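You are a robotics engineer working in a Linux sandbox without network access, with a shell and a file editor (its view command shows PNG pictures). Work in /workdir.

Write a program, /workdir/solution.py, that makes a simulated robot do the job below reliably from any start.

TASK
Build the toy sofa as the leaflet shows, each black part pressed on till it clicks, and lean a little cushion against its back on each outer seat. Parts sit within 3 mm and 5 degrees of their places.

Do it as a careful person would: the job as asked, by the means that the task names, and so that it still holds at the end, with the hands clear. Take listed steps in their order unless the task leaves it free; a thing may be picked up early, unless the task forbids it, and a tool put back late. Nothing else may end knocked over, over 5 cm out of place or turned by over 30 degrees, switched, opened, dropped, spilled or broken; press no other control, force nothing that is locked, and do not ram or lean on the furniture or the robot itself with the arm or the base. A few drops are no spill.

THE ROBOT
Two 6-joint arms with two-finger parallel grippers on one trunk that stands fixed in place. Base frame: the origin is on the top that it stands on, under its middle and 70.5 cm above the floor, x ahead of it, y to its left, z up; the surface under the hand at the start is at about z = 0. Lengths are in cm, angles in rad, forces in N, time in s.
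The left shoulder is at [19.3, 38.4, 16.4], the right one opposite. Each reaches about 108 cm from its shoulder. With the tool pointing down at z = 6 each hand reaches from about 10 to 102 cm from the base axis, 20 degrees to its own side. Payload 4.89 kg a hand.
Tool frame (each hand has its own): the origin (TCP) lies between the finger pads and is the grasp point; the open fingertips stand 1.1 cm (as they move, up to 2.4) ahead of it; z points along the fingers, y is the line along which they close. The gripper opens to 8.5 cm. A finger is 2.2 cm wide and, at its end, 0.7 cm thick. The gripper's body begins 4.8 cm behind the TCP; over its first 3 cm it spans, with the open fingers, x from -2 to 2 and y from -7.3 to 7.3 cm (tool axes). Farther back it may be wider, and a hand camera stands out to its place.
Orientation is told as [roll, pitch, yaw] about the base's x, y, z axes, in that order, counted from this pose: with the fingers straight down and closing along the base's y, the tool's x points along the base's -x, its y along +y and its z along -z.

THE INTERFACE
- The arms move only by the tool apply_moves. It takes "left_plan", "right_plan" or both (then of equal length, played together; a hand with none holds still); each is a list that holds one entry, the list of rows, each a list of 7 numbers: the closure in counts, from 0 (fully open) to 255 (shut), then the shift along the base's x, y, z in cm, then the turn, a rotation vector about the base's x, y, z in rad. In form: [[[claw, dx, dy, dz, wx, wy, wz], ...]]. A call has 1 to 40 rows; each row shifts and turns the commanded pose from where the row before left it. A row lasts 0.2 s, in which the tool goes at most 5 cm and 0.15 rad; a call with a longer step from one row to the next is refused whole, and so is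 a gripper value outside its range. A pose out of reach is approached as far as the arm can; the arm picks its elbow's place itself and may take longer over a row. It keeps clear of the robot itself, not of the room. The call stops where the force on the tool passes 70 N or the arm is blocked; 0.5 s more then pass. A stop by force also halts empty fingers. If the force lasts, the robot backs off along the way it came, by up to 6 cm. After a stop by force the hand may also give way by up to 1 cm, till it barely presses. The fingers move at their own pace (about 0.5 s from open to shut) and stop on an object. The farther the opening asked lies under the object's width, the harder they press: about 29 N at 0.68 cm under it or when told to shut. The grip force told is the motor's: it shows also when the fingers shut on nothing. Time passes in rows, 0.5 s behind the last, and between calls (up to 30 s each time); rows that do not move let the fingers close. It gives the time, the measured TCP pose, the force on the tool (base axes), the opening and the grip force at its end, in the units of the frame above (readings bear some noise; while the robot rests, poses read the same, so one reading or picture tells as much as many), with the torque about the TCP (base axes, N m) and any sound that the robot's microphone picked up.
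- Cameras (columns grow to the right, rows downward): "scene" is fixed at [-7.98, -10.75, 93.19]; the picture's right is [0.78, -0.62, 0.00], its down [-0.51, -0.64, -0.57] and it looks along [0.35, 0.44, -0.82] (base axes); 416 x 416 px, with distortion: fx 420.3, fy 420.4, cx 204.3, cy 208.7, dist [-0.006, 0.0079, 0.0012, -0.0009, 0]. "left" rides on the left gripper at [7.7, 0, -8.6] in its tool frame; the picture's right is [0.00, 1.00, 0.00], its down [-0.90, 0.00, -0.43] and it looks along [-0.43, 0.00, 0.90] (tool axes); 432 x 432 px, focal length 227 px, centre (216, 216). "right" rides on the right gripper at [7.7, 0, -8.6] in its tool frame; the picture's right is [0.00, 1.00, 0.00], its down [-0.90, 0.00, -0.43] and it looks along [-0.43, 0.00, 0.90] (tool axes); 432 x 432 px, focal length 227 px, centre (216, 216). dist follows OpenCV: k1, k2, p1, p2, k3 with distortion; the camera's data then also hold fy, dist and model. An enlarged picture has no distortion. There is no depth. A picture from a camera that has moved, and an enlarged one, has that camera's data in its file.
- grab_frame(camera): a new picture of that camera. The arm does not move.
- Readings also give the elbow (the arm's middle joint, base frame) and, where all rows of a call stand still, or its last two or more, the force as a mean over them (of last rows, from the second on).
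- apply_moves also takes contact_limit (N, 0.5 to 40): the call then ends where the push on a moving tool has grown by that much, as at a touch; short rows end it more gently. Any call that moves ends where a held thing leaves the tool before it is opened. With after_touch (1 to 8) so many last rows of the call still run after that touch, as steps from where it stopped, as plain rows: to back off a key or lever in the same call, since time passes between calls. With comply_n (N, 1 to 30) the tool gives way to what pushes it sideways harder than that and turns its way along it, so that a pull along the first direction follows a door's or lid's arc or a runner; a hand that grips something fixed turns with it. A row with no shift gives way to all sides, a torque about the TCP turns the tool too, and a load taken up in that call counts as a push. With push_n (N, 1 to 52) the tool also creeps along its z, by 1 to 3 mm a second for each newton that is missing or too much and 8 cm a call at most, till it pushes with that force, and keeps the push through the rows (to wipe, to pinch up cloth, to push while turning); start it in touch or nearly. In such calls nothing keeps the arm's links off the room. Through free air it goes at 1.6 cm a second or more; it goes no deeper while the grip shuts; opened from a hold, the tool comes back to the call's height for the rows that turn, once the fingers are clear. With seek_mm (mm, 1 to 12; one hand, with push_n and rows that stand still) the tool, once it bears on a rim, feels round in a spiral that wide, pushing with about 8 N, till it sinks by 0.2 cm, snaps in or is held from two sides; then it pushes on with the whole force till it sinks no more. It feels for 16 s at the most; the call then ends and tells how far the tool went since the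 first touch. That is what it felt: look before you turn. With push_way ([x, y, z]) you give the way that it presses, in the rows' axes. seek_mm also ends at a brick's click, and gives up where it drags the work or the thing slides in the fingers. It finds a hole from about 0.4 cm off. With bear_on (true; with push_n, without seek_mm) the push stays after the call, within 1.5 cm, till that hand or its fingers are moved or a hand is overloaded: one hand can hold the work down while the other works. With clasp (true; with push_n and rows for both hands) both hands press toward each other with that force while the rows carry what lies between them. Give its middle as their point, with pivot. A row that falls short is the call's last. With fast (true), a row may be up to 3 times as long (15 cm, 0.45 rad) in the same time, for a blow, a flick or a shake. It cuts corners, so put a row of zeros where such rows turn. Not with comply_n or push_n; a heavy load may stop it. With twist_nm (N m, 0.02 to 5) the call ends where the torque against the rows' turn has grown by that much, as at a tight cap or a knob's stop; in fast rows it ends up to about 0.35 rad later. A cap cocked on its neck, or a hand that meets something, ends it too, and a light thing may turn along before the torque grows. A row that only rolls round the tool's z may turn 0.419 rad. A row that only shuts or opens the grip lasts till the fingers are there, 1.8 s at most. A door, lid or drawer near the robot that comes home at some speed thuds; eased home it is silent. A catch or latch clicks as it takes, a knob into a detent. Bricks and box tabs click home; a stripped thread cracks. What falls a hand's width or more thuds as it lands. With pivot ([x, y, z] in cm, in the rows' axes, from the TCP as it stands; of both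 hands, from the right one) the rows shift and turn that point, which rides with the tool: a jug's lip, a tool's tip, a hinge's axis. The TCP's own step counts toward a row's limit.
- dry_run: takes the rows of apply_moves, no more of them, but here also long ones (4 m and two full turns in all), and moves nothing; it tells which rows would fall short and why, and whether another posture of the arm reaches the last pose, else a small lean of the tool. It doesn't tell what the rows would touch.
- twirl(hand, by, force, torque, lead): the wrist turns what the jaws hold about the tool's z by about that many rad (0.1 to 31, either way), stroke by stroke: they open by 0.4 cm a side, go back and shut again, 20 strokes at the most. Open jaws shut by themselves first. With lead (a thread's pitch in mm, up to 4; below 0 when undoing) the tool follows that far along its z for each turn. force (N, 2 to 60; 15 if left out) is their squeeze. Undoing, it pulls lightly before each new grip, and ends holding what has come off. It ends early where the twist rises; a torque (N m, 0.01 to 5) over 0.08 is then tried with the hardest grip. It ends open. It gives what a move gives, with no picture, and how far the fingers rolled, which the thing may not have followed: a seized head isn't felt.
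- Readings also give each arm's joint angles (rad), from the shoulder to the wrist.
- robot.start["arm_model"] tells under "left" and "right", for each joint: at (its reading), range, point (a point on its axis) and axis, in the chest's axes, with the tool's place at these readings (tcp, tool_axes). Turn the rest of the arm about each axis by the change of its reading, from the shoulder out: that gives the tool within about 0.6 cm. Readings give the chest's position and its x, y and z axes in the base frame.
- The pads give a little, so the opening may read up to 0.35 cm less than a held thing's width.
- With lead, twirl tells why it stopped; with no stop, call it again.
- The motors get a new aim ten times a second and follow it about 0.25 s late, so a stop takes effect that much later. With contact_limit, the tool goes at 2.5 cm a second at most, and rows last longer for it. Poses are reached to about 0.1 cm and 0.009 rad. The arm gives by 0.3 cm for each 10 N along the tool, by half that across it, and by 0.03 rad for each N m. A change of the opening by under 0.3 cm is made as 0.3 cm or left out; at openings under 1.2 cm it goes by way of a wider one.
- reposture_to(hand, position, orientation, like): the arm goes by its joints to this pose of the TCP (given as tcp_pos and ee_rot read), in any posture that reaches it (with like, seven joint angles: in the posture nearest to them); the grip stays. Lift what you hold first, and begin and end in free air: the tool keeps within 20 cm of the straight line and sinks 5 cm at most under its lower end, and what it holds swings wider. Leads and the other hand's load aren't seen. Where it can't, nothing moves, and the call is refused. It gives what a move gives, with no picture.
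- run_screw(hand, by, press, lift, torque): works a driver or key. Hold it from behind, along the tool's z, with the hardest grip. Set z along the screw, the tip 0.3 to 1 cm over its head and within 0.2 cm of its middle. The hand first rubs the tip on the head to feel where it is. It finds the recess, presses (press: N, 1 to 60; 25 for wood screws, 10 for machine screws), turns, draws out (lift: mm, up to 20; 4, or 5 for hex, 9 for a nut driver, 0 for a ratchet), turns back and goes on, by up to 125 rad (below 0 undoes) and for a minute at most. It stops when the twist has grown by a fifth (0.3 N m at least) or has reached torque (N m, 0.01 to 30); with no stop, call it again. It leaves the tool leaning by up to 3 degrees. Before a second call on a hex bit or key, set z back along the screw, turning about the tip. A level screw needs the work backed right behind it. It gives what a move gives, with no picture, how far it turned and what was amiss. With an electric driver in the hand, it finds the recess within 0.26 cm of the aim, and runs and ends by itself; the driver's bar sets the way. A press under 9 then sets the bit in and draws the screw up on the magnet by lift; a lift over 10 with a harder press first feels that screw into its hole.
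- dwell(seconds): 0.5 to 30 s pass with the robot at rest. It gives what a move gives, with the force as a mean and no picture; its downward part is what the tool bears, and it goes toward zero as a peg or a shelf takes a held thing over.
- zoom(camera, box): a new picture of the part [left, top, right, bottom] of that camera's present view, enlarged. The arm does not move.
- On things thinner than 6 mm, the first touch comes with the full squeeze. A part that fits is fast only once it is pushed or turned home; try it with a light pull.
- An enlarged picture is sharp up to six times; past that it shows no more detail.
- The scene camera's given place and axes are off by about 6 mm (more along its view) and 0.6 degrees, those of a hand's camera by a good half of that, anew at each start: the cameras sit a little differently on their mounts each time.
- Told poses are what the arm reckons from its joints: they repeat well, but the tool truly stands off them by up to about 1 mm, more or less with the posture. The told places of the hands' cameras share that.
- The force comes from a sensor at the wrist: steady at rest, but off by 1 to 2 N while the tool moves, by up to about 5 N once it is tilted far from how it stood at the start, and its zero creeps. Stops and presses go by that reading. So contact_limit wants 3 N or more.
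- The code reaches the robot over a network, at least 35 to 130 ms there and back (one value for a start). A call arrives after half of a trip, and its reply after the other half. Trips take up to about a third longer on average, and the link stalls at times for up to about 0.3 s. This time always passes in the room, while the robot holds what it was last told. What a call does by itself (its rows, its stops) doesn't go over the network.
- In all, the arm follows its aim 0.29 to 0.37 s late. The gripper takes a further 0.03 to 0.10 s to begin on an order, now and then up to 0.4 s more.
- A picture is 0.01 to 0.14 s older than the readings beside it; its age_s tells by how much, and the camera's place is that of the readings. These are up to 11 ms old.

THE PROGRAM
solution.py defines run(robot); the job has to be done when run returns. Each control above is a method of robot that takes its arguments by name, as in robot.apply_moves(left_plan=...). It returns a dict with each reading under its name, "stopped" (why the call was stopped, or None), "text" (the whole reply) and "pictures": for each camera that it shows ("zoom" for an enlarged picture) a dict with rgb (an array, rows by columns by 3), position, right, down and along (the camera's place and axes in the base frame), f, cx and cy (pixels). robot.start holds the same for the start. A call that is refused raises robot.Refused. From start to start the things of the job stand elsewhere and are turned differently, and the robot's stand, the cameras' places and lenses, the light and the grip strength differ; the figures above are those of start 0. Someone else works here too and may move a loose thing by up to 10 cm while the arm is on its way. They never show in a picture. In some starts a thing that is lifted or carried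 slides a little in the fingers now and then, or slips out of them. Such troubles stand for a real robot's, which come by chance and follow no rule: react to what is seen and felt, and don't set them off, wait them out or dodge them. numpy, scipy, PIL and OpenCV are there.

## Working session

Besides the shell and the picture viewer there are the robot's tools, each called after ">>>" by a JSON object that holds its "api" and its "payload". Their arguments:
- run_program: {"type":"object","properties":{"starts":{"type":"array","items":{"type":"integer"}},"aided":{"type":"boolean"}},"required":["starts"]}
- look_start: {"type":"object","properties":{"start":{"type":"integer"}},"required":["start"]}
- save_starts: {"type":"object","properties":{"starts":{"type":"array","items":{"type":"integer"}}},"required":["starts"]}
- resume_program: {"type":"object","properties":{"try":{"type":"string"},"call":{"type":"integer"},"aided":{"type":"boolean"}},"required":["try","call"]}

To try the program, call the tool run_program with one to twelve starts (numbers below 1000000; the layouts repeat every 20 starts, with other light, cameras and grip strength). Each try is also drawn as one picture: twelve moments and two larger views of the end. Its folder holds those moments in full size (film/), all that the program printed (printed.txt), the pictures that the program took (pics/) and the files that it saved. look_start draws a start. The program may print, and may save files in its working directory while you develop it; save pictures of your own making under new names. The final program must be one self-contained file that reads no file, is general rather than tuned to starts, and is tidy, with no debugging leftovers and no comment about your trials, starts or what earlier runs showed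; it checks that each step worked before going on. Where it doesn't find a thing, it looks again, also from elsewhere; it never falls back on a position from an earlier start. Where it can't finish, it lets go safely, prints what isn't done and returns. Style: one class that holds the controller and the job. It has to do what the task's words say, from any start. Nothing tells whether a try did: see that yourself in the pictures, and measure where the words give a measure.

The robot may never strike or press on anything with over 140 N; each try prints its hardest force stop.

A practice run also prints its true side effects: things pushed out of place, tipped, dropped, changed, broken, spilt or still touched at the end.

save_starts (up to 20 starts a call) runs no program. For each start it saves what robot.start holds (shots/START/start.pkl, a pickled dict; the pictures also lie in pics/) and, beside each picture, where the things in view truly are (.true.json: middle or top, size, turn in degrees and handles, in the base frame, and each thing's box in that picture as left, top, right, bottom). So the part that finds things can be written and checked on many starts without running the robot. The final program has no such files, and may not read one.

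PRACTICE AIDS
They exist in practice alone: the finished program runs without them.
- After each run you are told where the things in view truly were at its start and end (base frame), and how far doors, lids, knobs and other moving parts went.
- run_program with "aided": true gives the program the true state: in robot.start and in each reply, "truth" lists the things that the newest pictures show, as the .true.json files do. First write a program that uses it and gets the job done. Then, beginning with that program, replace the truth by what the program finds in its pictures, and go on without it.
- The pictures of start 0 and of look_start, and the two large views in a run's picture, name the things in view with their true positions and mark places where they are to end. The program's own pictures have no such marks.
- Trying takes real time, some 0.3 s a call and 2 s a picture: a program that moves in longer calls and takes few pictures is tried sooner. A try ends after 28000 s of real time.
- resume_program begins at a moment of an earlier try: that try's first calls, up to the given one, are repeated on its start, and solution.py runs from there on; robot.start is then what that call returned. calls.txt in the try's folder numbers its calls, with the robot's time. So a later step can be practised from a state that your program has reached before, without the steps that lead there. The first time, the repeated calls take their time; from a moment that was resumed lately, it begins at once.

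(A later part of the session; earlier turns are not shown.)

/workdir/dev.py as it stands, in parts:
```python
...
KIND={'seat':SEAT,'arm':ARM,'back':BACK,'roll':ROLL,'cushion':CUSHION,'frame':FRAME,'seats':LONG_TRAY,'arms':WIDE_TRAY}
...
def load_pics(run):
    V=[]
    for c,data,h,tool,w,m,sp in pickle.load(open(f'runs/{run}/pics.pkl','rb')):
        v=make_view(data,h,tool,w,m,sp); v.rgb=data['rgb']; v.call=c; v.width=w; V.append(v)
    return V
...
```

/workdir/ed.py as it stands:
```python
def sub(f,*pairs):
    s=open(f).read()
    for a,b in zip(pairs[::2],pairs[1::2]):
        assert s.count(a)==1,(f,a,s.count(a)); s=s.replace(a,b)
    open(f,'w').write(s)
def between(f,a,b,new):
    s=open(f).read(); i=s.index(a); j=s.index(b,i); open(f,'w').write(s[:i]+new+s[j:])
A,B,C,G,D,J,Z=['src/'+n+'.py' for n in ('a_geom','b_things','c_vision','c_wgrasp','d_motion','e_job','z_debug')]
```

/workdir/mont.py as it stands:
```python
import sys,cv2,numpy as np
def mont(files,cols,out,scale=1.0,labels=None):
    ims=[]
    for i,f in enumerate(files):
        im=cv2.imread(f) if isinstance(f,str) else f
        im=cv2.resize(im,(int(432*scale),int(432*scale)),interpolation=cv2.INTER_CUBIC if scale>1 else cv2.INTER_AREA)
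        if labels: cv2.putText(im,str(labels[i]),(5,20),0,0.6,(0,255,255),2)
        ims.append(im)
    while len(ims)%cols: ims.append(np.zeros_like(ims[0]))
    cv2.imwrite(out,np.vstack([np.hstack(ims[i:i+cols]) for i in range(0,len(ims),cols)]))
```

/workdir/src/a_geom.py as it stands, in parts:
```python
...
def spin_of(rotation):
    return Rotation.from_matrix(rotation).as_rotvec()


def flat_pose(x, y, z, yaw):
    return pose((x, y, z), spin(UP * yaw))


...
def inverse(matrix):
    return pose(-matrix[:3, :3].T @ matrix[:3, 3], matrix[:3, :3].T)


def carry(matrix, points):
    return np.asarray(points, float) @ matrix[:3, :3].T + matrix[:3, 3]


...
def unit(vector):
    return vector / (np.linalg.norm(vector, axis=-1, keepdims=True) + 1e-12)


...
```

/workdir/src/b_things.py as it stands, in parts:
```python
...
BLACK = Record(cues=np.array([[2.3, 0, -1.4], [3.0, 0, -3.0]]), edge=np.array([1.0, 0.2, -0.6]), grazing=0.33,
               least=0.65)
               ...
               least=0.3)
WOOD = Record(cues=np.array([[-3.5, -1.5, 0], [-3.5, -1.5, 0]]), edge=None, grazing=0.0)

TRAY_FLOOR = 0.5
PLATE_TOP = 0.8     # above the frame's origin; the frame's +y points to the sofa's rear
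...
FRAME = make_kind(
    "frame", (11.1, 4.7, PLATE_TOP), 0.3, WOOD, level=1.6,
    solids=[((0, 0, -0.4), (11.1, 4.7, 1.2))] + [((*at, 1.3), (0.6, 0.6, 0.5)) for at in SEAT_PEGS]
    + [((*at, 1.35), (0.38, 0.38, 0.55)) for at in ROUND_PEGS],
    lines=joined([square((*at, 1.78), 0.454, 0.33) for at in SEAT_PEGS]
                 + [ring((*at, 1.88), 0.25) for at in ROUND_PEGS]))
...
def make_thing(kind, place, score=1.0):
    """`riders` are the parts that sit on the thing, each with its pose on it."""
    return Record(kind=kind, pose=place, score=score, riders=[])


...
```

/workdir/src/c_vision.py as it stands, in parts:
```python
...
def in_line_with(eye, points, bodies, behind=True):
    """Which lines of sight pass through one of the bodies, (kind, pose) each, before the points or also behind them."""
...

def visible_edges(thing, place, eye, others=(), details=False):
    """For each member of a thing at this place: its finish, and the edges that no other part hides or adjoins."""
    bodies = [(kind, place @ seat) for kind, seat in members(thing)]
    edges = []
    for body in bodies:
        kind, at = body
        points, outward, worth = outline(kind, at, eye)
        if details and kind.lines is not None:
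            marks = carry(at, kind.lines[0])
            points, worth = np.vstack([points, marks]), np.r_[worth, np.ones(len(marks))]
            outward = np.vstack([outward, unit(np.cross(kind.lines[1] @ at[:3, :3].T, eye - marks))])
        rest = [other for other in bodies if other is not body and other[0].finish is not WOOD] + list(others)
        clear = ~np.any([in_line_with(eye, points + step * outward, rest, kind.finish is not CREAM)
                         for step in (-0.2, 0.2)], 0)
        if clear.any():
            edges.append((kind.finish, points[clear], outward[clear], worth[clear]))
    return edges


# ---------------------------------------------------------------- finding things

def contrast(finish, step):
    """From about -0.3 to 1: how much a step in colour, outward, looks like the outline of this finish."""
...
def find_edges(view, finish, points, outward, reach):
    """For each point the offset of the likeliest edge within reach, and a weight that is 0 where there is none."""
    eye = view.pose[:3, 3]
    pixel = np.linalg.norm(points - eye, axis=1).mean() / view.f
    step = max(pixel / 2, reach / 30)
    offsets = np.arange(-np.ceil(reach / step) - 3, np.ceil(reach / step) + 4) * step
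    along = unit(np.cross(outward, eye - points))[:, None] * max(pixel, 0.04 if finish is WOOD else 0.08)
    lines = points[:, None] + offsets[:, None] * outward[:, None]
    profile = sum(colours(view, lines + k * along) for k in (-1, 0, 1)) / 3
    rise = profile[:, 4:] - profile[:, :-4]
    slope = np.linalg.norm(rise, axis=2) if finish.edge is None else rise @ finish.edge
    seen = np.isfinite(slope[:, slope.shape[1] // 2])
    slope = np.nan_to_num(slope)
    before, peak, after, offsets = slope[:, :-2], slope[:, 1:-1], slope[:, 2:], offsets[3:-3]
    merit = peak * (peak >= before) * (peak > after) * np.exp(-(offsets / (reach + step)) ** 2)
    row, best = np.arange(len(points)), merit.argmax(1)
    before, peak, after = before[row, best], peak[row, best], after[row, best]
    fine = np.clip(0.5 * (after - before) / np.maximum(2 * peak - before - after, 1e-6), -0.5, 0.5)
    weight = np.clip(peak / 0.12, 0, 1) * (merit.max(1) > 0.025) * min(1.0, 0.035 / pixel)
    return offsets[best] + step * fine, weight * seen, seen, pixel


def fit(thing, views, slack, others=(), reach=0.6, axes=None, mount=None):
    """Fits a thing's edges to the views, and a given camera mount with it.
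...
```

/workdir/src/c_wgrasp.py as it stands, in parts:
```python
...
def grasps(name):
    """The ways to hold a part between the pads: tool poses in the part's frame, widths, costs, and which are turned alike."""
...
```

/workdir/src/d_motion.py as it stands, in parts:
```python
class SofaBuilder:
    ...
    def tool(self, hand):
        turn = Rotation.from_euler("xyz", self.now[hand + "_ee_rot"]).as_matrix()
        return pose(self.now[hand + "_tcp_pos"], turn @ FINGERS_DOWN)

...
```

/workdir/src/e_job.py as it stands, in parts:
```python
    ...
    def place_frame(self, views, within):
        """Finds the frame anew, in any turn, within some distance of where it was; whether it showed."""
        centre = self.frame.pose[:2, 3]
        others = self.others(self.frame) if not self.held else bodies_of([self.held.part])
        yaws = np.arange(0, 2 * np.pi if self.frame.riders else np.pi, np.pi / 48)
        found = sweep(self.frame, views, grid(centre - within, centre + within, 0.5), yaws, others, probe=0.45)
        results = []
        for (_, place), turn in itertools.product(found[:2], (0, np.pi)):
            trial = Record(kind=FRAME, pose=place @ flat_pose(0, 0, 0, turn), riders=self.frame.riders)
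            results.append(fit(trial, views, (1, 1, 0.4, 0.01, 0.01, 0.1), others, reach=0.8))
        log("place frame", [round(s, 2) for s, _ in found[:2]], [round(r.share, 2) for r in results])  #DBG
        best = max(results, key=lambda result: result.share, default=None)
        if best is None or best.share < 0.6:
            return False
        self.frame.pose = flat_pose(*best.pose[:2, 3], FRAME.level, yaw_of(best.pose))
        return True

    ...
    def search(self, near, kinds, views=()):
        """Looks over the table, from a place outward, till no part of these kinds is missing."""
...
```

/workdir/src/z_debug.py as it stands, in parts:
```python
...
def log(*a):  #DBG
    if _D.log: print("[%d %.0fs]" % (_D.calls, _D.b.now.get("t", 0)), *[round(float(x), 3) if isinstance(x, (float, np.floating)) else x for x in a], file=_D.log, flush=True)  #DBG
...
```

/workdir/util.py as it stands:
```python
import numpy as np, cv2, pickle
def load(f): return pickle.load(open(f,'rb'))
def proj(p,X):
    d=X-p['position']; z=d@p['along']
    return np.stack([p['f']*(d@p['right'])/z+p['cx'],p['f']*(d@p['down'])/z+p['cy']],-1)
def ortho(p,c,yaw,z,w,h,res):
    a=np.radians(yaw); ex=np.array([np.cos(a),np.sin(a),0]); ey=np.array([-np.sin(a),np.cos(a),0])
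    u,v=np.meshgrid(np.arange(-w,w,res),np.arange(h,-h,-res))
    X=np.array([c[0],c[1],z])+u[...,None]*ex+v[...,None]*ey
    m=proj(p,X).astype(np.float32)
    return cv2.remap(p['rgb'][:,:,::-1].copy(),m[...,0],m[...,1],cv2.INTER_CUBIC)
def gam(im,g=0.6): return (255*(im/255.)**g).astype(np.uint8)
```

View /workdir/v/a.png

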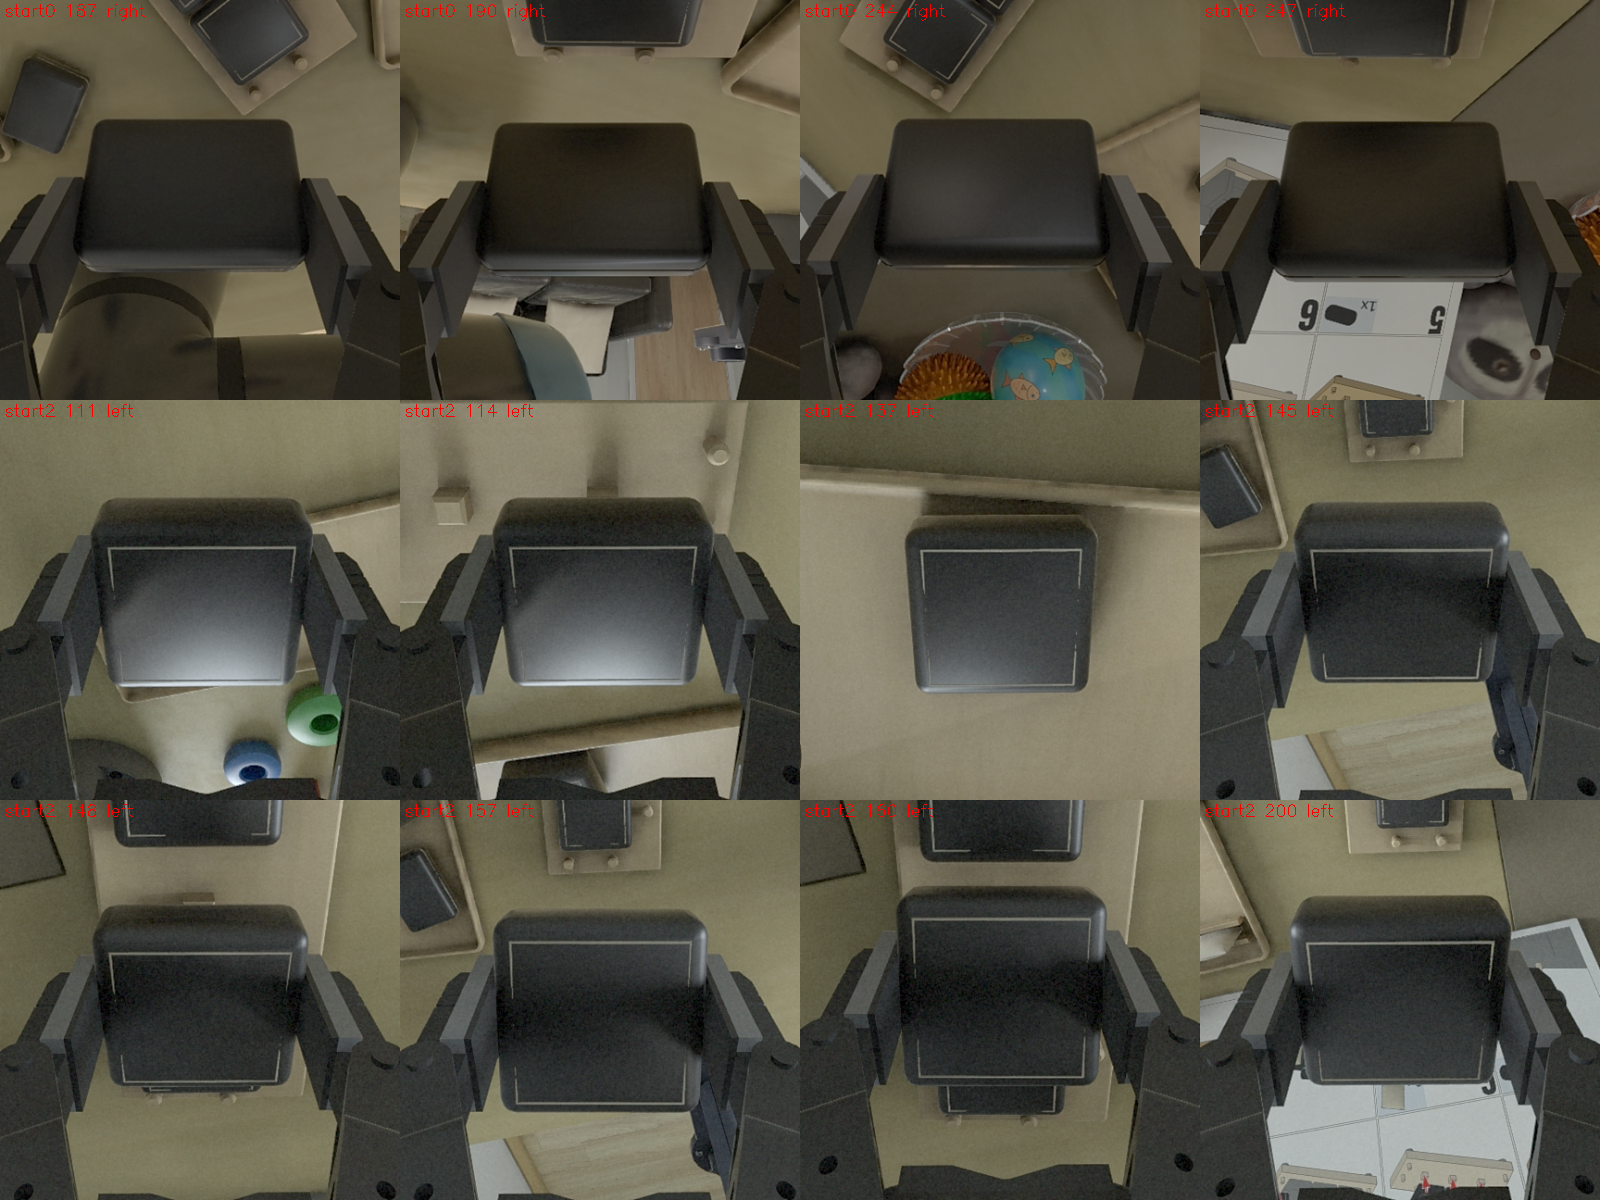

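```bash
cd /workdir && python3 - <<'E'
exec(open('ed.py').read())
sub(B,'''WOOD = Record(cues=np.array([[-3.5, -1.5, 0], [-3.5, -1.5, 0]]), edge=None, grazing=0.0)
''','''WOOD = Record(cues=np.array([[-3.5, -1.5, 0], [-3.5, -1.5, 0]]), edge=None, grazing=0.0)
SEAM = Record(edge=BLACK.edge)
''')
sub(C,'''def visible_edges(thing, place, eye, others=(), details=False):
''','''def visible_edges(thing, place, eye, others=(), details=False):
''','''            edges.append((kind.finish, points[clear], outward[clear], worth[clear]))
''','''            edges.append((kind.finish, points[clear], outward[clear], worth[clear]))
        if details and thing.top_known and kind.seams is not None and unit(eye - at[:3, 3]) @ at[:3, 2] > 0.4:
            points, ways = carry(at, kind.seams[0]), kind.seams[1] @ at[:3, :3].T
            clear = ~in_line_with(eye, points, rest, behind=False)
            if clear.any():
                edges.append((SEAM, points[clear], unit(np.cross(ways, eye - points))[clear], np.ones(clear.sum())))
''','''    rise = profile[:, 4:] - profile[:, :-4]
''','''    rise = profile[:, 4:] - profile[:, :-4]
    if finish is SEAM:
        rise = profile[:, 2:-2] - np.maximum(profile[:, 4:], profile[:, :-4])
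''',
'''    step = max(pixel / 2, reach / 30)
''','''    step = max(pixel / 2, reach / 30, 0.035 * (finish is SEAM))
''')
sub(B,'return Record(kind=kind, pose=place, score=score, riders=[])','return Record(kind=kind, pose=place, score=score, riders=[], top_known=False)')
sub(J,'''trial = Record(kind=FRAME, pose=place @ flat_pose(0, 0, 0, turn), riders=self.frame.riders)
''','''trial = make_thing(FRAME, place @ flat_pose(0, 0, 0, turn))
            trial.riders = self.frame.riders
''')
E
cat > ih.py <<'E'
exec(open('dev.py').read())
import re
def holds(run):
    V={v.call:v for v in load_pics(run)}; out=[]; kind=None
    for l in open(f'runs/{run}/log.txt'):
        m=re.match(r'\[(\d+) \d+s\] (.*)',l)
        if not m: continue
        c,t=int(m[1]),m[2]
        if t.startswith('inspected'): kind=KIND[t.split('[')[0].split()[-1]]
        if t.startswith('plan'):
            w=float(re.search(r'width (\S+)',t)[1]); p,z=[np.array(x.split(),float) for x in re.findall(r'\[([^\]]*)\]',t)[:2]]
            K=grasps(kind.name); d=np.abs(K.tools[:,:3,3]-p).sum(1)+np.abs(K.tools[:,:3,2]-z).sum(1)+abs(K.widths-w); G=K.tools[d<d.min()+1e-6]; pc=c
        if t.startswith('in hand'): out.append((V[c],kind,G,pc))
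    return out
def pick(v,kind,G):
    r=[]
    for g in G:
        th=make_thing(kind,v.tool@inverse(g)); r.append((fit(th,[v],(.15,.08,.15,.02,.05,.02),(),.35,v.tool[:3,:3]).share,g))
    return max(r,key=lambda e:e[0])[1]
def delta(v,P,g):
    it=inverse(v.tool)@P; return np.r_[(it-inverse(g))[:3,3],np.degrees(spin_of(it[:3,:3]@g[:3,:3]))[1]]
if __name__=='__main__':
  ims=[]
  for run in sys.argv[2:]:
    last=None
    for v,kind,G,pc in holds(run):
        if kind.name[:2] not in sys.argv[1]: continue
        if pc!=last: g=pick(v,kind,G); last=pc; print('--',run,kind.name,g[:3,3],g[:3,2])
        s='%d '%v.call
        for seams in (False,True)[:1+(kind.seams is not None)]:
          for loose,reach in ((.15,.35),(.8,1.0)):
            th=make_thing(kind,v.tool@inverse(g)); th.top_known=seams
            r=fit(th,[v],(loose,.08,loose,.02,loose/3,.02),(),reach,v.tool[:3,:3]); d=delta(v,r.pose,g); s+='| %.2f x%5.2f z%5.2f r%5.1f '%(r.share,d[0],d[2],d[3])
        print(s)
E
python3 ih.py se 014_start0 014_start1 014_start2 014_start3
```

```text
-- 014_start0 seat [ 0.   -0.5   1.26] [ 0. -0. -1.]
67 | 0.99 x-0.05 z 0.01 r  0.3 | 0.98 x-0.10 z 0.08 r -0.6 | 0.82 x-0.03 z 0.02 r -0.6 | 0.82 x-0.09 z 0.10 r -1.2 
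70 | 1.00 x-0.03 z 0.06 r  0.6 | 0.99 x-0.06 z 0.10 r  0.1 | 0.87 x 0.00 z 0.06 r -0.5 | 0.88 x-0.04 z 0.11 r -0.8 
-- 014_start0 seat [0.5  0.   1.26] [ 0.  0. -1.]
90 | 0.97 x-0.10 z 0.03 r  0.9 | 0.99 x-0.16 z 0.11 r  0.1 | 0.89 x-0.05 z 0.02 r -0.1 | 0.93 x-0.15 z 0.13 r -0.9 
93 | 0.97 x-0.09 z 0.02 r  0.8 | 1.00 x-0.15 z 0.10 r  0.2 | 0.93 x-0.05 z 0.01 r -0.2 | 1.00 x-0.13 z 0.11 r -0.9 
-- 014_start0 seat [-0.    0.    1.26] [ 0.  0. -1.]
117 | 1.00 x-0.03 z 0.02 r  0.6 | 0.99 x-0.07 z 0.07 r  0.1 | 0.98 x 0.00 z 0.02 r -0.4 | 0.98 x-0.04 z 0.07 r -0.8 
120 | 0.93 x-0.03 z-0.03 r -0.5 | 0.96 x-0.06 z 0.01 r -1.4 | 0.94 x-0.03 z-0.01 r -1.4 | 0.93 x-0.07 z 0.04 r -1.9 
-- 014_start1 seat [0.   0.5  1.26] [ 0. -0. -1.]
69 | 0.83 x 0.05 z 0.09 r  1.0 | 0.96 x-0.16 z 0.40 r -3.3 | 0.88 x 0.08 z 0.06 r  0.6 | 0.73 x 0.00 z 0.18 r -0.8 
72 | 0.26 x 0.08 z 0.07 r -0.0 | 0.62 x 0.10 z 0.21 r  4.9 | 0.80 x 0.16 z 0.19 r  3.0 | 0.83 x 0.16 z 0.20 r  3.3 
-- 014_start1 seat [0.5  0.   1.26] [ 0.  0. -1.]
94 | 0.54 x-0.16 z-0.15 r -1.4 | 0.38 x-0.68 z-0.17 r 12.2 | 0.48 x-0.18 z-0.15 r -1.2 | 0.95 x-0.93 z 0.17 r  2.9 
97 | 0.50 x-0.18 z-0.17 r -1.6 | 0.41 x-0.81 z-0.16 r  8.2 | 0.48 x-0.20 z-0.17 r -1.2 | 0.92 x-0.93 z 0.14 r  3.0 
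-- 014_start1 seat [-0.    0.    1.26] [ 0.  0. -1.]
117 | 0.92 x-0.05 z 0.03 r  1.8 | 0.96 x-0.05 z-0.00 r  2.9 | 0.82 x-0.00 z 0.02 r  0.5 | 0.85 x-0.09 z 0.13 r -0.2 
120 | 0.55 x-0.09 z-0.04 r  0.1 | 0.56 x-0.16 z 0.06 r -1.3 | 0.74 x-0.05 z 0.01 r -0.1 | 0.86 x-0.26 z 0.26 r -2.0 
-- 014_start2 seat [-0.5   0.    1.26] [ 0.  0. -1.]
86 | 0.73 x 0.01 z 0.08 r  1.2 | 0.85 x-0.08 z 0.32 r  5.2 | 0.68 x 0.07 z 0.07 r -0.8 | 0.74 x-0.04 z 0.42 r  0.9 
89 | 0.80 x 0.00 z 0.08 r  1.3 | 0.83 x-0.09 z 0.33 r  5.2 | 0.75 x 0.07 z 0.07 r -0.7 | 0.93 x-0.14 z 0.34 r -2.8 
-- 014_start2 seat [ 0.   -0.5   1.26] [ 0. -0. -1.]
111 | 0.64 x-0.05 z-0.00 r  1.2 | 0.45 x-0.05 z-0.01 r  4.0 | 0.75 x 0.01 z 0.02 r  1.5 | 0.70 x 0.02 z-0.01 r  1.5 
114 | 0.60 x-0.05 z-0.01 r  1.2 | 0.46 x-0.05 z 0.01 r  3.7 | 0.78 x 0.01 z 0.01 r  1.5 | 0.96 x-0.12 z 0.01 r -1.6 
-- 014_start2 seat [-0.    0.    1.26] [ 0.  0. -1.]
145 | 0.72 x 0.02 z 0.08 r  1.0 | 0.64 x-0.29 z 0.27 r  3.6 | 0.68 x-0.06 z 0.04 r  2.4 | 0.91 x-0.33 z 0.38 r  1.3 
148 | 0.57 x-0.16 z-0.04 r  1.1 | 0.55 x-0.26 z 0.19 r  4.2 | 0.63 x-0.12 z 0.05 r  1.9 | 0.81 x-0.34 z 0.31 r  0.5 
157 | 0.83 x-0.22 z-0.21 r -1.5 | 0.98 x-0.24 z-0.33 r -8.3 | 0.53 x-0.09 z-0.05 r -0.1 | 0.94 x-0.32 z-0.12 r-14.6 
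160 | 0.62 x-0.05 z-0.06 r -0.4 | 0.86 x-0.24 z-0.27 r -1.0 | 0.56 x 0.04 z-0.02 r -1.9 | 0.71 x 0.13 z-0.43 r -6.0 
169 | 0.37 x-0.01 z-0.01 r -0.0 | 0.99 x-0.32 z-0.64 r -1.5 | 0.63 x-0.07 z-0.04 r  0.5 | 0.96 x-0.47 z-0.44 r-16.5 
172 | 0.54 x 0.01 z-0.01 r -0.1 | 0.42 x-0.33 z-0.46 r -0.3 | 0.50 x-0.05 z-0.04 r  0.8 | 0.67 x-0.11 z-0.45 r -7.0 
181 | 0.59 x 0.00 z-0.00 r -0.0 | 0.75 x-0.41 z-0.78 r -4.3 | 0.49 x-0.08 z-0.04 r  1.8 | 0.62 x-0.38 z-0.59 r-11.7 
-- 014_start2 seat [-0.    0.    1.26] [ 0.  0. -1.]
200 | 1.00 x 0.01 z-0.00 r -0.2 | 1.00 x 0.01 z 0.00 r -0.4 | 0.98 x 0.03 z-0.00 r -0.9 | 0.98 x 0.03 z-0.00 r -0.9 
203 | 0.97 x 0.02 z 0.01 r  0.0 | 0.65 x-0.01 z-0.05 r -2.9 | 0.91 x 0.04 z 0.00 r -0.7 | 0.89 x 0.05 z-0.01 r -0.8 
-- 014_start3 seat [0.   0.5  1.26] [ 0. -0. -1.]
65 | 1.00 x-0.02 z-0.01 r  0.5 | 1.00 x 0.01 z-0.06 r  1.3 | 0.92 x 0.01 z-0.02 r -0.2 | 0.92 x 0.04 z-0.05 r -0.0 
68 | 1.00 x-0.03 z-0.02 r  0.6 | 1.00 x-0.00 z-0.07 r  1.5 | 0.92 x-0.01 z-0.02 r -0.1 | 0.92 x 0.01 z-0.04 r  0.0 
-- 014_start3 seat [ 0.   -0.5   1.26] [ 0. -0. -1.]
90 | 0.98 x 0.18 z 0.09 r -0.5 | 1.00 x 0.28 z-0.03 r  0.6 | 0.84 x 0.19 z 0.09 r -1.0 | 0.91 x 0.33 z-0.06 r -0.0 
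93 | 0.99 x 0.22 z 0.11 r -0.2 | 1.00 x 0.29 z 0.03 r  0.4 | 0.86 x 0.23 z 0.12 r -0.9 | 0.95 x 0.29 z 0.06 r -0.5 
-- 014_start3 seat [-0.    0.    1.26] [ 0.  0. -1.]
131 | 0.86 x-0.06 z-0.01 r  1.3 | 0.79 x-0.07 z-0.06 r  1.6 | 0.67 x-0.05 z-0.02 r  0.3 | 0.71 x-0.08 z 0.00 r -0.1 
134 | 0.74 x-0.12 z-0.08 r -0.5 | 0.72 x-0.27 z 0.12 r -3.3 | 0.82 x-0.10 z-0.09 r -1.4 | 0.78 x-0.13 z-0.11 r -2.6 
```

```bash
cd /workdir && wc -l src/*.py && cat src/a_geom.py src/b_things.py
```

```text
  243 src/a_geom.py
  126 src/b_things.py
  329 src/c_vision.py
   97 src/c_wgrasp.py
  273 src/d_motion.py
  590 src/e_job.py
   44 src/z_debug.py
 1702 total
"""Builds the toy sofa with two arms and their hand cameras. Lengths are in cm, angles in rad."""
import collections
import functools
import itertools
from types import SimpleNamespace as Record

import cv2
import numpy as np
from scipy.spatial.transform import Rotation

# ---------------------------------------------------------------- poses

HANDS = ("right", "left")
UP = np.array([0.0, 0.0, 1.0])
FINGERS_DOWN = np.diag([-1.0, 1.0, -1.0])
MIRROR = np.diag([1.0, -1.0, 1.0, 1.0])


def pose(position=(0, 0, 0), rotation=None):
    matrix = np.eye(4)
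    matrix[:3, 3] = position
    if rotation is not None:
        matrix[:3, :3] = rotation
    return matrix


def spin(vector):
    return cv2.Rodrigues(np.asarray(vector, float))[0]


def spin_of(rotation):
    return Rotation.from_matrix(rotation).as_rotvec()


def flat_pose(x, y, z, yaw):
    return pose((x, y, z), spin(UP * yaw))


def facing_down(position, yaw=0.0, pitch=0.0):
    """A tool pose with the fingers down."""
    return pose(position, spin(UP * yaw) @ spin((0, pitch, 0)) @ FINGERS_DOWN)


def yaw_of(matrix):
    return np.arctan2(matrix[1, 0], matrix[0, 0])


def inverse(matrix):
    return pose(-matrix[:3, :3].T @ matrix[:3, 3], matrix[:3, :3].T)


def carry(matrix, points):
    return np.asarray(points, float) @ matrix[:3, :3].T + matrix[:3, 3]


def shifted(matrix, shift):
    return pose(matrix[:3, 3] + shift, matrix[:3, :3])


def backed(tool, by):
    """A tool pose drawn back along its fingers."""
    return shifted(tool, -by * tool[:3, 2])


def unit(vector):
    return vector / (np.linalg.norm(vector, axis=-1, keepdims=True) + 1e-12)


def apart(a, b):
    """Distance and angle between two poses."""
    cosine = (np.trace(a[:3, :3].T @ b[:3, :3]) - 1) / 2
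    return np.linalg.norm(a[:3, 3] - b[:3, 3]), np.arccos(np.clip(cosine, -1, 1))


def line(a, b, step=4.5, turn=0.13):
    """The poses on the straight way from a to b, without a."""
    shift, twist = b[:3, 3] - a[:3, 3], spin_of(b[:3, :3] @ a[:3, :3].T)
    count = int(max(1, np.ceil(np.linalg.norm(shift) / step), np.ceil(np.linalg.norm(twist) / turn)))
    return [pose(a[:3, 3] + shift * k / count, spin(twist * k / count) @ a[:3, :3]) for k in range(1, count + 1)]


def box_distance(points, boxes):
    """Signed distance of points from the nearest of the boxes, (pose, half sizes) each."""
    columns = np.ascontiguousarray(np.reshape(points, (-1, 3)).T)
    nearest = np.full(columns.shape[1], np.inf)
    for place, half in boxes:
        beyond = np.abs(place[:3, :3].T @ (columns - place[:3, 3:])) - half[:, None]
        nearest = np.minimum(nearest, np.sqrt((np.maximum(beyond, 0) ** 2).sum(0)) + np.minimum(beyond.max(0), 0))
    return nearest.reshape(points.shape[:-1])


def tilt_of(tools):
    """The angle between the fingers and straight down."""
    return np.arccos(np.clip(-tools[..., 2, 2], -1, 1))


CORNERS = np.array(list(itertools.product((-1.0, 1.0), repeat=3)))

# ---------------------------------------------------------------- the robot's body

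# The right arm's measures; the left arm is its mirror image.
SHOULDER = np.array([6.0, -42.0, 16.4])
UPPER_ARM, FOREARM, SIDE_STEP, WRIST_STEP, TOOL_LENGTH = 42.5, 39.2, 13.4, 10.0, 24.2
JOINT_LOW = np.array([-2.9, -1.55, 0.25, -1.05, 0.35, -2.98])
JOINT_HIGH = np.array([2.9, 1.85, 2.82, 4.6, 2.79, 2.98])
CAMERA_PLACE = np.array([7.7, 0.0, -8.6])
CAMERA_ALONG = np.array([-0.4305, 0.0, 0.9026])
FULL_OPENING = 8.5
MAST = np.array([[0, 0, 3, 5.2], [0, 0, 9, 4.5], [6, 0, 13.5, 3.6], [0, 0, 14, 4], [-6, 0, 13.5, 3.6]]
                + [[-0.33 * k, 0, 15 + k, 3.2] for k in range(4, 70, 4)])


def other_hand(hand):
    return HANDS[hand == "right"]


def shoulder_of(hand):
    return SHOULDER * [1, 1 if hand == "right" else -1, 1]


def all_joints(hand, tools):
    """Joint angles (N, 6) for tool poses with the elbow up; NaN where they are out of reach."""
    tools = np.reshape(tools, (-1, 4, 4))
    if hand == "left":
        tools = MIRROR @ tools @ MIRROR
    (xx, xy, xz), (zx, zy, zz) = tools[:, :3, 0].T, tools[:, :3, 2].T
    dx, dy, dz = (tools[:, :3, 3] - TOOL_LENGTH * tools[:, :3, 2] - SHOULDER).T
    radius = np.hypot(dx, dy)
    pan = np.arctan2(dy, dx) - np.arcsin(SIDE_STEP / np.maximum(radius, SIDE_STEP))
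    c, s = np.cos(pan), np.sin(pan)
    z_out, z_side, x_out, x_side = zx * c + zy * s, zy * c - zx * s, xx * c + xy * s, xy * c - xx * s
    pitch = np.arctan2(-z_out, -zz)
    cp, sp = np.cos(pitch), np.sin(pitch)
    out, high = dx * c + dy * s - WRIST_STEP * cp, dz + WRIST_STEP * sp
    cosine = np.clip((out ** 2 + high ** 2 - UPPER_ARM ** 2 - FOREARM ** 2) / (2 * UPPER_ARM * FOREARM), -1, 1)
    elbow = np.arccos(cosine)
    lift = np.arctan2(out, high) - np.arctan2(FOREARM * np.sin(elbow), UPPER_ARM + FOREARM * cosine)
    side = np.arccos(np.clip(z_side, -1, 1))
    roll = np.arctan2(x_side * np.sin(side) + z_side * (x_out * sp + xz * cp), xz * sp - x_out * cp)
    angles = np.stack([pan, lift, elbow, lift + elbow - pitch, side, roll], 1)
    reached = (radius > SIDE_STEP + 2.5) & ((angles > JOINT_LOW) & (angles < JOINT_HIGH)).all(1)
    return np.where(reached[:, None], angles, np.nan)


def joints_for(hand, tool):
    angles = all_joints(hand, tool)[0]
    return None if np.isnan(angles[0]) else angles


def arm_shape(hand, angles):
    """Tool poses (N, 4, 4) and the arm's covering spheres (N, M, 4) for rows of joint angles."""
    pan, lift, elbow, wrist, side, roll = np.atleast_2d(angles).T[:, :, None]
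    out = np.hstack([np.cos(pan), np.sin(pan), 0 * pan])
    left = np.hstack([-np.sin(pan), np.cos(pan), 0 * pan])
    pitch = lift + elbow - wrist
    link = np.cos(pitch) * out - np.sin(pitch) * UP
    z = np.cos(side) * left - np.sin(side) * (np.sin(pitch) * out + np.cos(pitch) * UP)
    x = -np.cos(roll) * link - np.sin(roll) * np.cross(z, link)
    top = SHOULDER + 0 * out
    bend = top + UPPER_ARM * (np.sin(lift) * out + np.cos(lift) * UP)
    end = bend + FOREARM * (np.sin(lift + elbow) * out + np.cos(lift + elbow) * UP)
    centre = end + SIDE_STEP * left + WRIST_STEP * link
    tools = np.tile(np.eye(4), (len(out), 1, 1))
    tools[:, :3] = np.stack([x, np.cross(z, x), z, centre + TOOL_LENGTH * z], -1)
    balls = [(top - 13 * UP, 7.6), (top - 6 * UP, 6.2), (top + UP, 6.3), (top + 7 * left, 6.1), (top + 15 * left, 6.6)]
    balls += [(top + 13.8 * left + (bend - top) * k / 7, 6.2 if k in (1, 7) else 5.2) for k in range(1, 8)]
    balls += [(bend + 7 * left, 6.0), (bend + left, 6.0)]
    balls += [(bend + 0.7 * left + (end - bend) * k / 7, 4.6) for k in range(1, 7)]
    balls += [(end + k * left, 4.5) for k in (-1, 6.5, SIDE_STEP)]
    balls += [(centre - k * link, 4.5) for k in (11.5, 5)] + [(centre + k * z, 4.5) for k in (-1.5, 4, 9)]
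    spheres = np.stack([np.hstack([place, np.full((len(out), 1), radius)]) for place, radius in balls], 1)
    if hand == "left":
        return MIRROR @ tools @ MIRROR, spheres * [1, -1, 1, 1]
    return tools, spheres


def stations(hand, start, end):
    """Rows of joint angles that a way from start to end might pass, the plainest first."""
    def beside(angles, shifts):
        rows = all_joints(hand, [shifted(arm_shape(hand, angles)[0][0], shift) for shift in shifts])
        return list(rows[np.abs(rows - angles).max(1) < 2])

    rows, chance = [(start + end) / 2], np.random.default_rng(0)
    for by in (3, 7, 12, 20):
        rows += beside(start, [by * UP]) + beside(end, [by * UP])
    for (up, out), angles in itertools.product(((5, 5), (12, 12), (2, 10)), (start, end)):
        rows += beside(angles, ring(up * UP, out, 6)[0])
    for share, (lift, elbow) in itertools.product((0.0, 0.5, 1.0), ((0.1, 1.5), (-0.3, 1.9))):
        pan, roll = (start + (end - start) * share)[[0, 5]]
        rows.append([pan, lift, elbow, lift + elbow, np.pi / 2, roll])
    scattered = start + chance.random((90, 1)) * (end - start) + chance.normal(0, 0.35, (90, 6))
    return np.vstack([rows, scattered.clip(JOINT_LOW + 0.1, JOINT_HIGH - 0.1)])


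def swing(hand, start, end):
    """Rows of joint angles from start to end, two for each row of a move."""
    tools = arm_shape(hand, np.linspace(start, end, 9))[0]
    shift, turn = np.max([apart(a, b) for a, b in zip(tools, tools[1:])], 0) * 8
    count = 1 + int(max(shift / 3.8, turn / 0.13, np.abs(end - start).max() / 0.16))
    return np.linspace(start, end, 2 * count + 1)


TRUNK_SPHERES, WRIST_SPHERES = 12, 20   # the spheres up to the elbow, and from the wrist on


def tip_reach(opening):
    """How far the fingertips stand ahead of the TCP."""
    return 1.1 + 5.715 * (np.sqrt(1 - (opening / 11.43 - 0.11) ** 2) - 0.774)


def hand_spheres(opening):
    """Covering spheres of the gripper and its camera in the tool's frame."""
    y, tip = opening / 2, tip_reach(opening)
    pads = [[x, s * (y + 0.38), tip - z, 0.38] for s in (-1, 1) for z in (0.38, 1.4, 2.6) for x in (-0.72, 0, 0.72)]
    links = [(y + 0.8, tip - 1.4, 0.65), (y + 0.8, tip - 2.6, 0.65), (y + 0.9, tip - 4.4, 1.4), (y + 1.1, -5.6, 2.0),
             (3.6, -8.0, 2.3), *np.linspace((y + 2.4, tip - 5.3, 1.25), (5.9, -6.6 - y / 2, 1.3), 3)]
    links = [[0, s * side, z, radius] for s in (-1, 1) for side, z, radius in links]
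    body = [[0, 0, -8.8, 4.0], [0, 0, -12, 4.2], [7.9, 0, -9.8, 2.9], [5, 0, -11.5, 2.2], [-3.9, 0, -9.6, 2.6],
            [-3.9, 0, -11.4, 2.6]]
    return np.array(pads + links + body)


def box_spheres(half, radius=0.9):
    """Spheres that fill a box."""
    axes = [np.linspace(radius - h, h - radius, max(2, int(2 * h / 1.3))) for h in half]
    return np.array([[x, y, z, radius] for x in axes[0] for y in axes[1] for z in axes[2]])


def moved_spheres(tools, spheres):
    tools = np.reshape(tools, (-1, 4, 4))
    centres = spheres[:, :3] @ tools[:, :3, :3].transpose(0, 2, 1) + tools[:, None, :3, 3]
    return np.concatenate([centres, np.broadcast_to(spheres[:, 3:], centres.shape[:2] + (1,))], -1)


def box_gap(spheres, boxes):
    """Least gap between spheres and the table or the boxes, for each pose of a path."""
    return (np.minimum(box_distance(spheres[..., :3], boxes), spheres[..., 2]) - spheres[..., 3]).min(-1)


def sphere_gap(a, b):
    """Least gap between two sets of spheres, for each pose of a path."""
    a, b = a[..., :, None, :], b[..., None, :, :]
    return (np.linalg.norm(a[..., :3] - b[..., :3], axis=-1) - a[..., 3] - b[..., 3]).min((-1, -2))

# ---------------------------------------------------------------- the things of the job


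def ring(centre, radius, count=10):
    """Points and tangents of a level circle."""
    angles = np.arange(count) * 2 * np.pi / count
    spokes = np.c_[np.cos(angles), np.sin(angles), 0 * angles]
    return centre + radius * spokes, np.cross(UP, spokes)


def square(centre, half, reach, count=4):
    """Points and tangents along the sides of a level square."""
    spokes = np.repeat(ring(0, 1, 4)[0], count, 0)
    ways = np.cross(UP, spokes)
    return centre + half * spokes + ways * np.tile(np.linspace(-reach, reach, count), 4)[:, None], ways


def joined(lines):
    return [np.vstack(column) for column in zip(*lines)]


def make_kind(name, half, radius, finish, **more):
    """A box with rounded edges; its outline is traced from seeds on the edges and corners of its core."""
    half = np.array(half, float)
    core, spacing = half - radius, max(0.3, half.max() / 20)
    seeds, ways, signs = [], [], []
    for axis, corner in itertools.product(range(3), CORNERS):
        count = int(round(2 * core[axis] / spacing))
        for share in (np.arange(count) + 0.5) / max(count, 1) * 2 - 1:
            way = np.eye(3)[axis]
            seeds.append(core * (corner * (1 - way) + share * way))
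            ways.append(way * corner)
            signs.append(corner * (1 - way))
    count = int(2 * np.pi * radius / spacing) if radius > 0.4 else 0
    for k, corner in itertools.product(range(count), CORNERS):
        height = (2 * k + 1) / count - 1
        seeds.append(core * corner)
        ways.append(np.r_[np.sqrt(1 - height ** 2) * np.array([np.cos(2.4 * k), np.sin(2.4 * k)]), height])
        signs.append(corner)
    plain = dict(solids=[((0, 0, 0), half)], rim=False, skin=None, lines=None, seams=None, holes=[], press_at=[0])
    return Record(name=name, half=half, radius=radius, finish=finish, seeds=np.array(seeds), ways=np.array(ways),
                  signs=np.array(signs), **{**plain, **more})


def pillow(half):
    """Points on a cushion that is thickest in its middle and thins out to its seams."""
    u, v, side = np.array(list(itertools.product(*[np.sin(np.linspace(-1, 1, 11) * np.pi / 2)] * 2, (-1, 1)))).T
    return np.c_[u, side * ((1 - np.abs(u) ** 3) * (1 - np.abs(v) ** 3)) ** 0.68, v] * half


def make_tray(name, length, width, height, rails=()):
    """A tray, with rails across it at the given x; its origin lies in the middle of its rim's level."""
    ends = (0.25 - length / 2, length / 2 - 0.25, *rails)
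    walls = [((x, 0, 0.2 - height / 2), (0.25, width / 2, height / 2)) for x in ends]
    walls += [((0, s * (width / 2 - 0.25), 0.2 - height / 2), (length / 2, 0.25, height / 2)) for s in (-1, 1)]
    floor = ((0, 0, 0.2 - height + TRAY_FLOOR / 2), (length / 2, width / 2, TRAY_FLOOR / 2))
    return make_kind(name, (length / 2, width / 2, 0.2), 0.2, WOOD, solids=walls + [floor], level=height - 0.2,
                     rim=True)


# How a surface differs from what lies round it: both rows of `cues` weigh the step in log colour across its
# outline, and so does `edge`. Glossy faces mirror the table, and so fade, once seen flatter than `grazing`.
BLACK = Record(cues=np.array([[2.3, 0, -1.4], [3.0, 0, -3.0]]), edge=np.array([1.0, 0.2, -0.6]), grazing=0.33,
               least=0.65)
CREAM = Record(cues=np.array([[0, 0, -2.0], [4.0, 0, -4.0]]), edge=np.array([0.4, 0, -1.0]), grazing=0.0,
               least=0.3)
WOOD = Record(cues=np.array([[-3.5, -1.5, 0], [-3.5, -1.5, 0]]), edge=None, grazing=0.0)
SEAM = Record(edge=BLACK.edge)

TRAY_FLOOR = 0.5
PLATE_TOP = 0.8     # above the frame's origin; the frame's +y points to the sofa's rear
SEAT_PEGS = [(x, -0.6) for x in (-5.8, 0, 5.8)]
ROUND_PEGS = [(s * x, y) for s in (-1, 1) for x, y in ((9.95, -2.9), (9.95, 0.7), (6.0, 3.5))]

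FRAME = make_kind(
    "frame", (11.1, 4.7, PLATE_TOP), 0.3, WOOD, level=1.6,
    solids=[((0, 0, -0.4), (11.1, 4.7, 1.2))] + [((*at, 1.3), (0.6, 0.6, 0.5)) for at in SEAT_PEGS]
    + [((*at, 1.35), (0.38, 0.38, 0.55)) for at in ROUND_PEGS],
    lines=joined([square((*at, 1.78), 0.454, 0.33) for at in SEAT_PEGS]
                 + [ring((*at, 1.88), 0.25) for at in ROUND_PEGS]))
SEAT = make_kind("seat", (2.8, 2.8, 1.0), 0.5, BLACK, seams=square((0, 0, 1.0), 2.2, 1.8, 6), holes=[(0, 0, 0.6)])
ARM = make_kind("arm", (1.1, 3.3, 2.3), 0.5, BLACK, holes=[(0, -1.8, 0.4), (0, 1.8, 0.4)],
                seams=(np.linspace((0, -2.5, 2.32), (0, 2.5, 2.32), 14), np.tile((0.0, 1, 0), (14, 1))))
BACK = make_kind("back", (11.1, 1.1, 3.3), 0.5, BLACK, holes=[(-6, 0, 0.4), (6, 0, 0.4)], press_at=[3.4, -3.4, 6, -6],
                 solids=[((0, 0, 0), (11.1, 1.1, 3.3)), ((0, 0, 3.7), (1.7, 0.38, 0.4))],
                 lines=joined([np.multiply(ring((x, 0, 3.95), 0.39), [[[1]], [[-1]]]) for x in (-1.3, 1.3)]))
ROLL = make_kind("head roll", (2.6, 1.1, 1.2), 0.95, BLACK, holes=[(-1.3, 0, 0.4), (1.3, 0, 0.4)])
CUSHION = make_kind("cushion", (2.3, 0.75, 2.3), 0.5, CREAM, skin=pillow((2.3, 0.75, 2.3)))
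LONG_TRAY = make_tray("tray of seats", 32.0, 15.0, 1.6, rails=(11.4, 13.6))
WIDE_TRAY = make_tray("tray of arms", 27.0, 18.0, 1.4)

# Each kind of part, how many there are, and which of its axes may be upright, with a penalty for the rare ones.
PARTS = {kind.name: Record(kind=kind, count=count, axes=axes) for kind, count, axes in (
    (SEAT, 3, {2: 0, 0: 0.1}), (ARM, 2, {0: 0, 2: 0, 1: 0.1}), (BACK, 1, {2: 0, 1: 0.05}), (ROLL, 1, {2: 0, 0: 0.2}),
    (CUSHION, 2, {2: 0, 1: 0.03}))}

# The 24 ways to turn a box onto its own axes.
QUARTER_TURNS = np.round(Rotation.create_group("O").as_matrix())


def make_thing(kind, place, score=1.0):
    """`riders` are the parts that sit on the thing, each with its pose on it."""
    return Record(kind=kind, pose=place, score=score, riders=[], top_known=False)


def members(thing):
    return [(thing.kind, np.eye(4))] + [(rider.kind, seat) for rider, seat in thing.riders]


def boxes_of(thing):
    return [(thing.pose @ seat @ pose(middle), np.array(half))
            for kind, seat in members(thing) for middle, half in kind.solids]


def height_of(kind, rotation):
    """How far the middle of a part lies above its lowest point."""
    return np.abs(rotation[2]) @ (kind.half - kind.radius) + kind.radius


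def resting(kind, axis):
    """A part on the table with the given axis upright, or a frame or tray as it stands."""
    if kind.finish is WOOD:
        return pose(UP * kind.level)
    rotation = np.roll(np.eye(3), 2 - axis, 0)
    return pose(UP * (kind.half[axis] + TRAY_FLOOR / 2), rotation)
```

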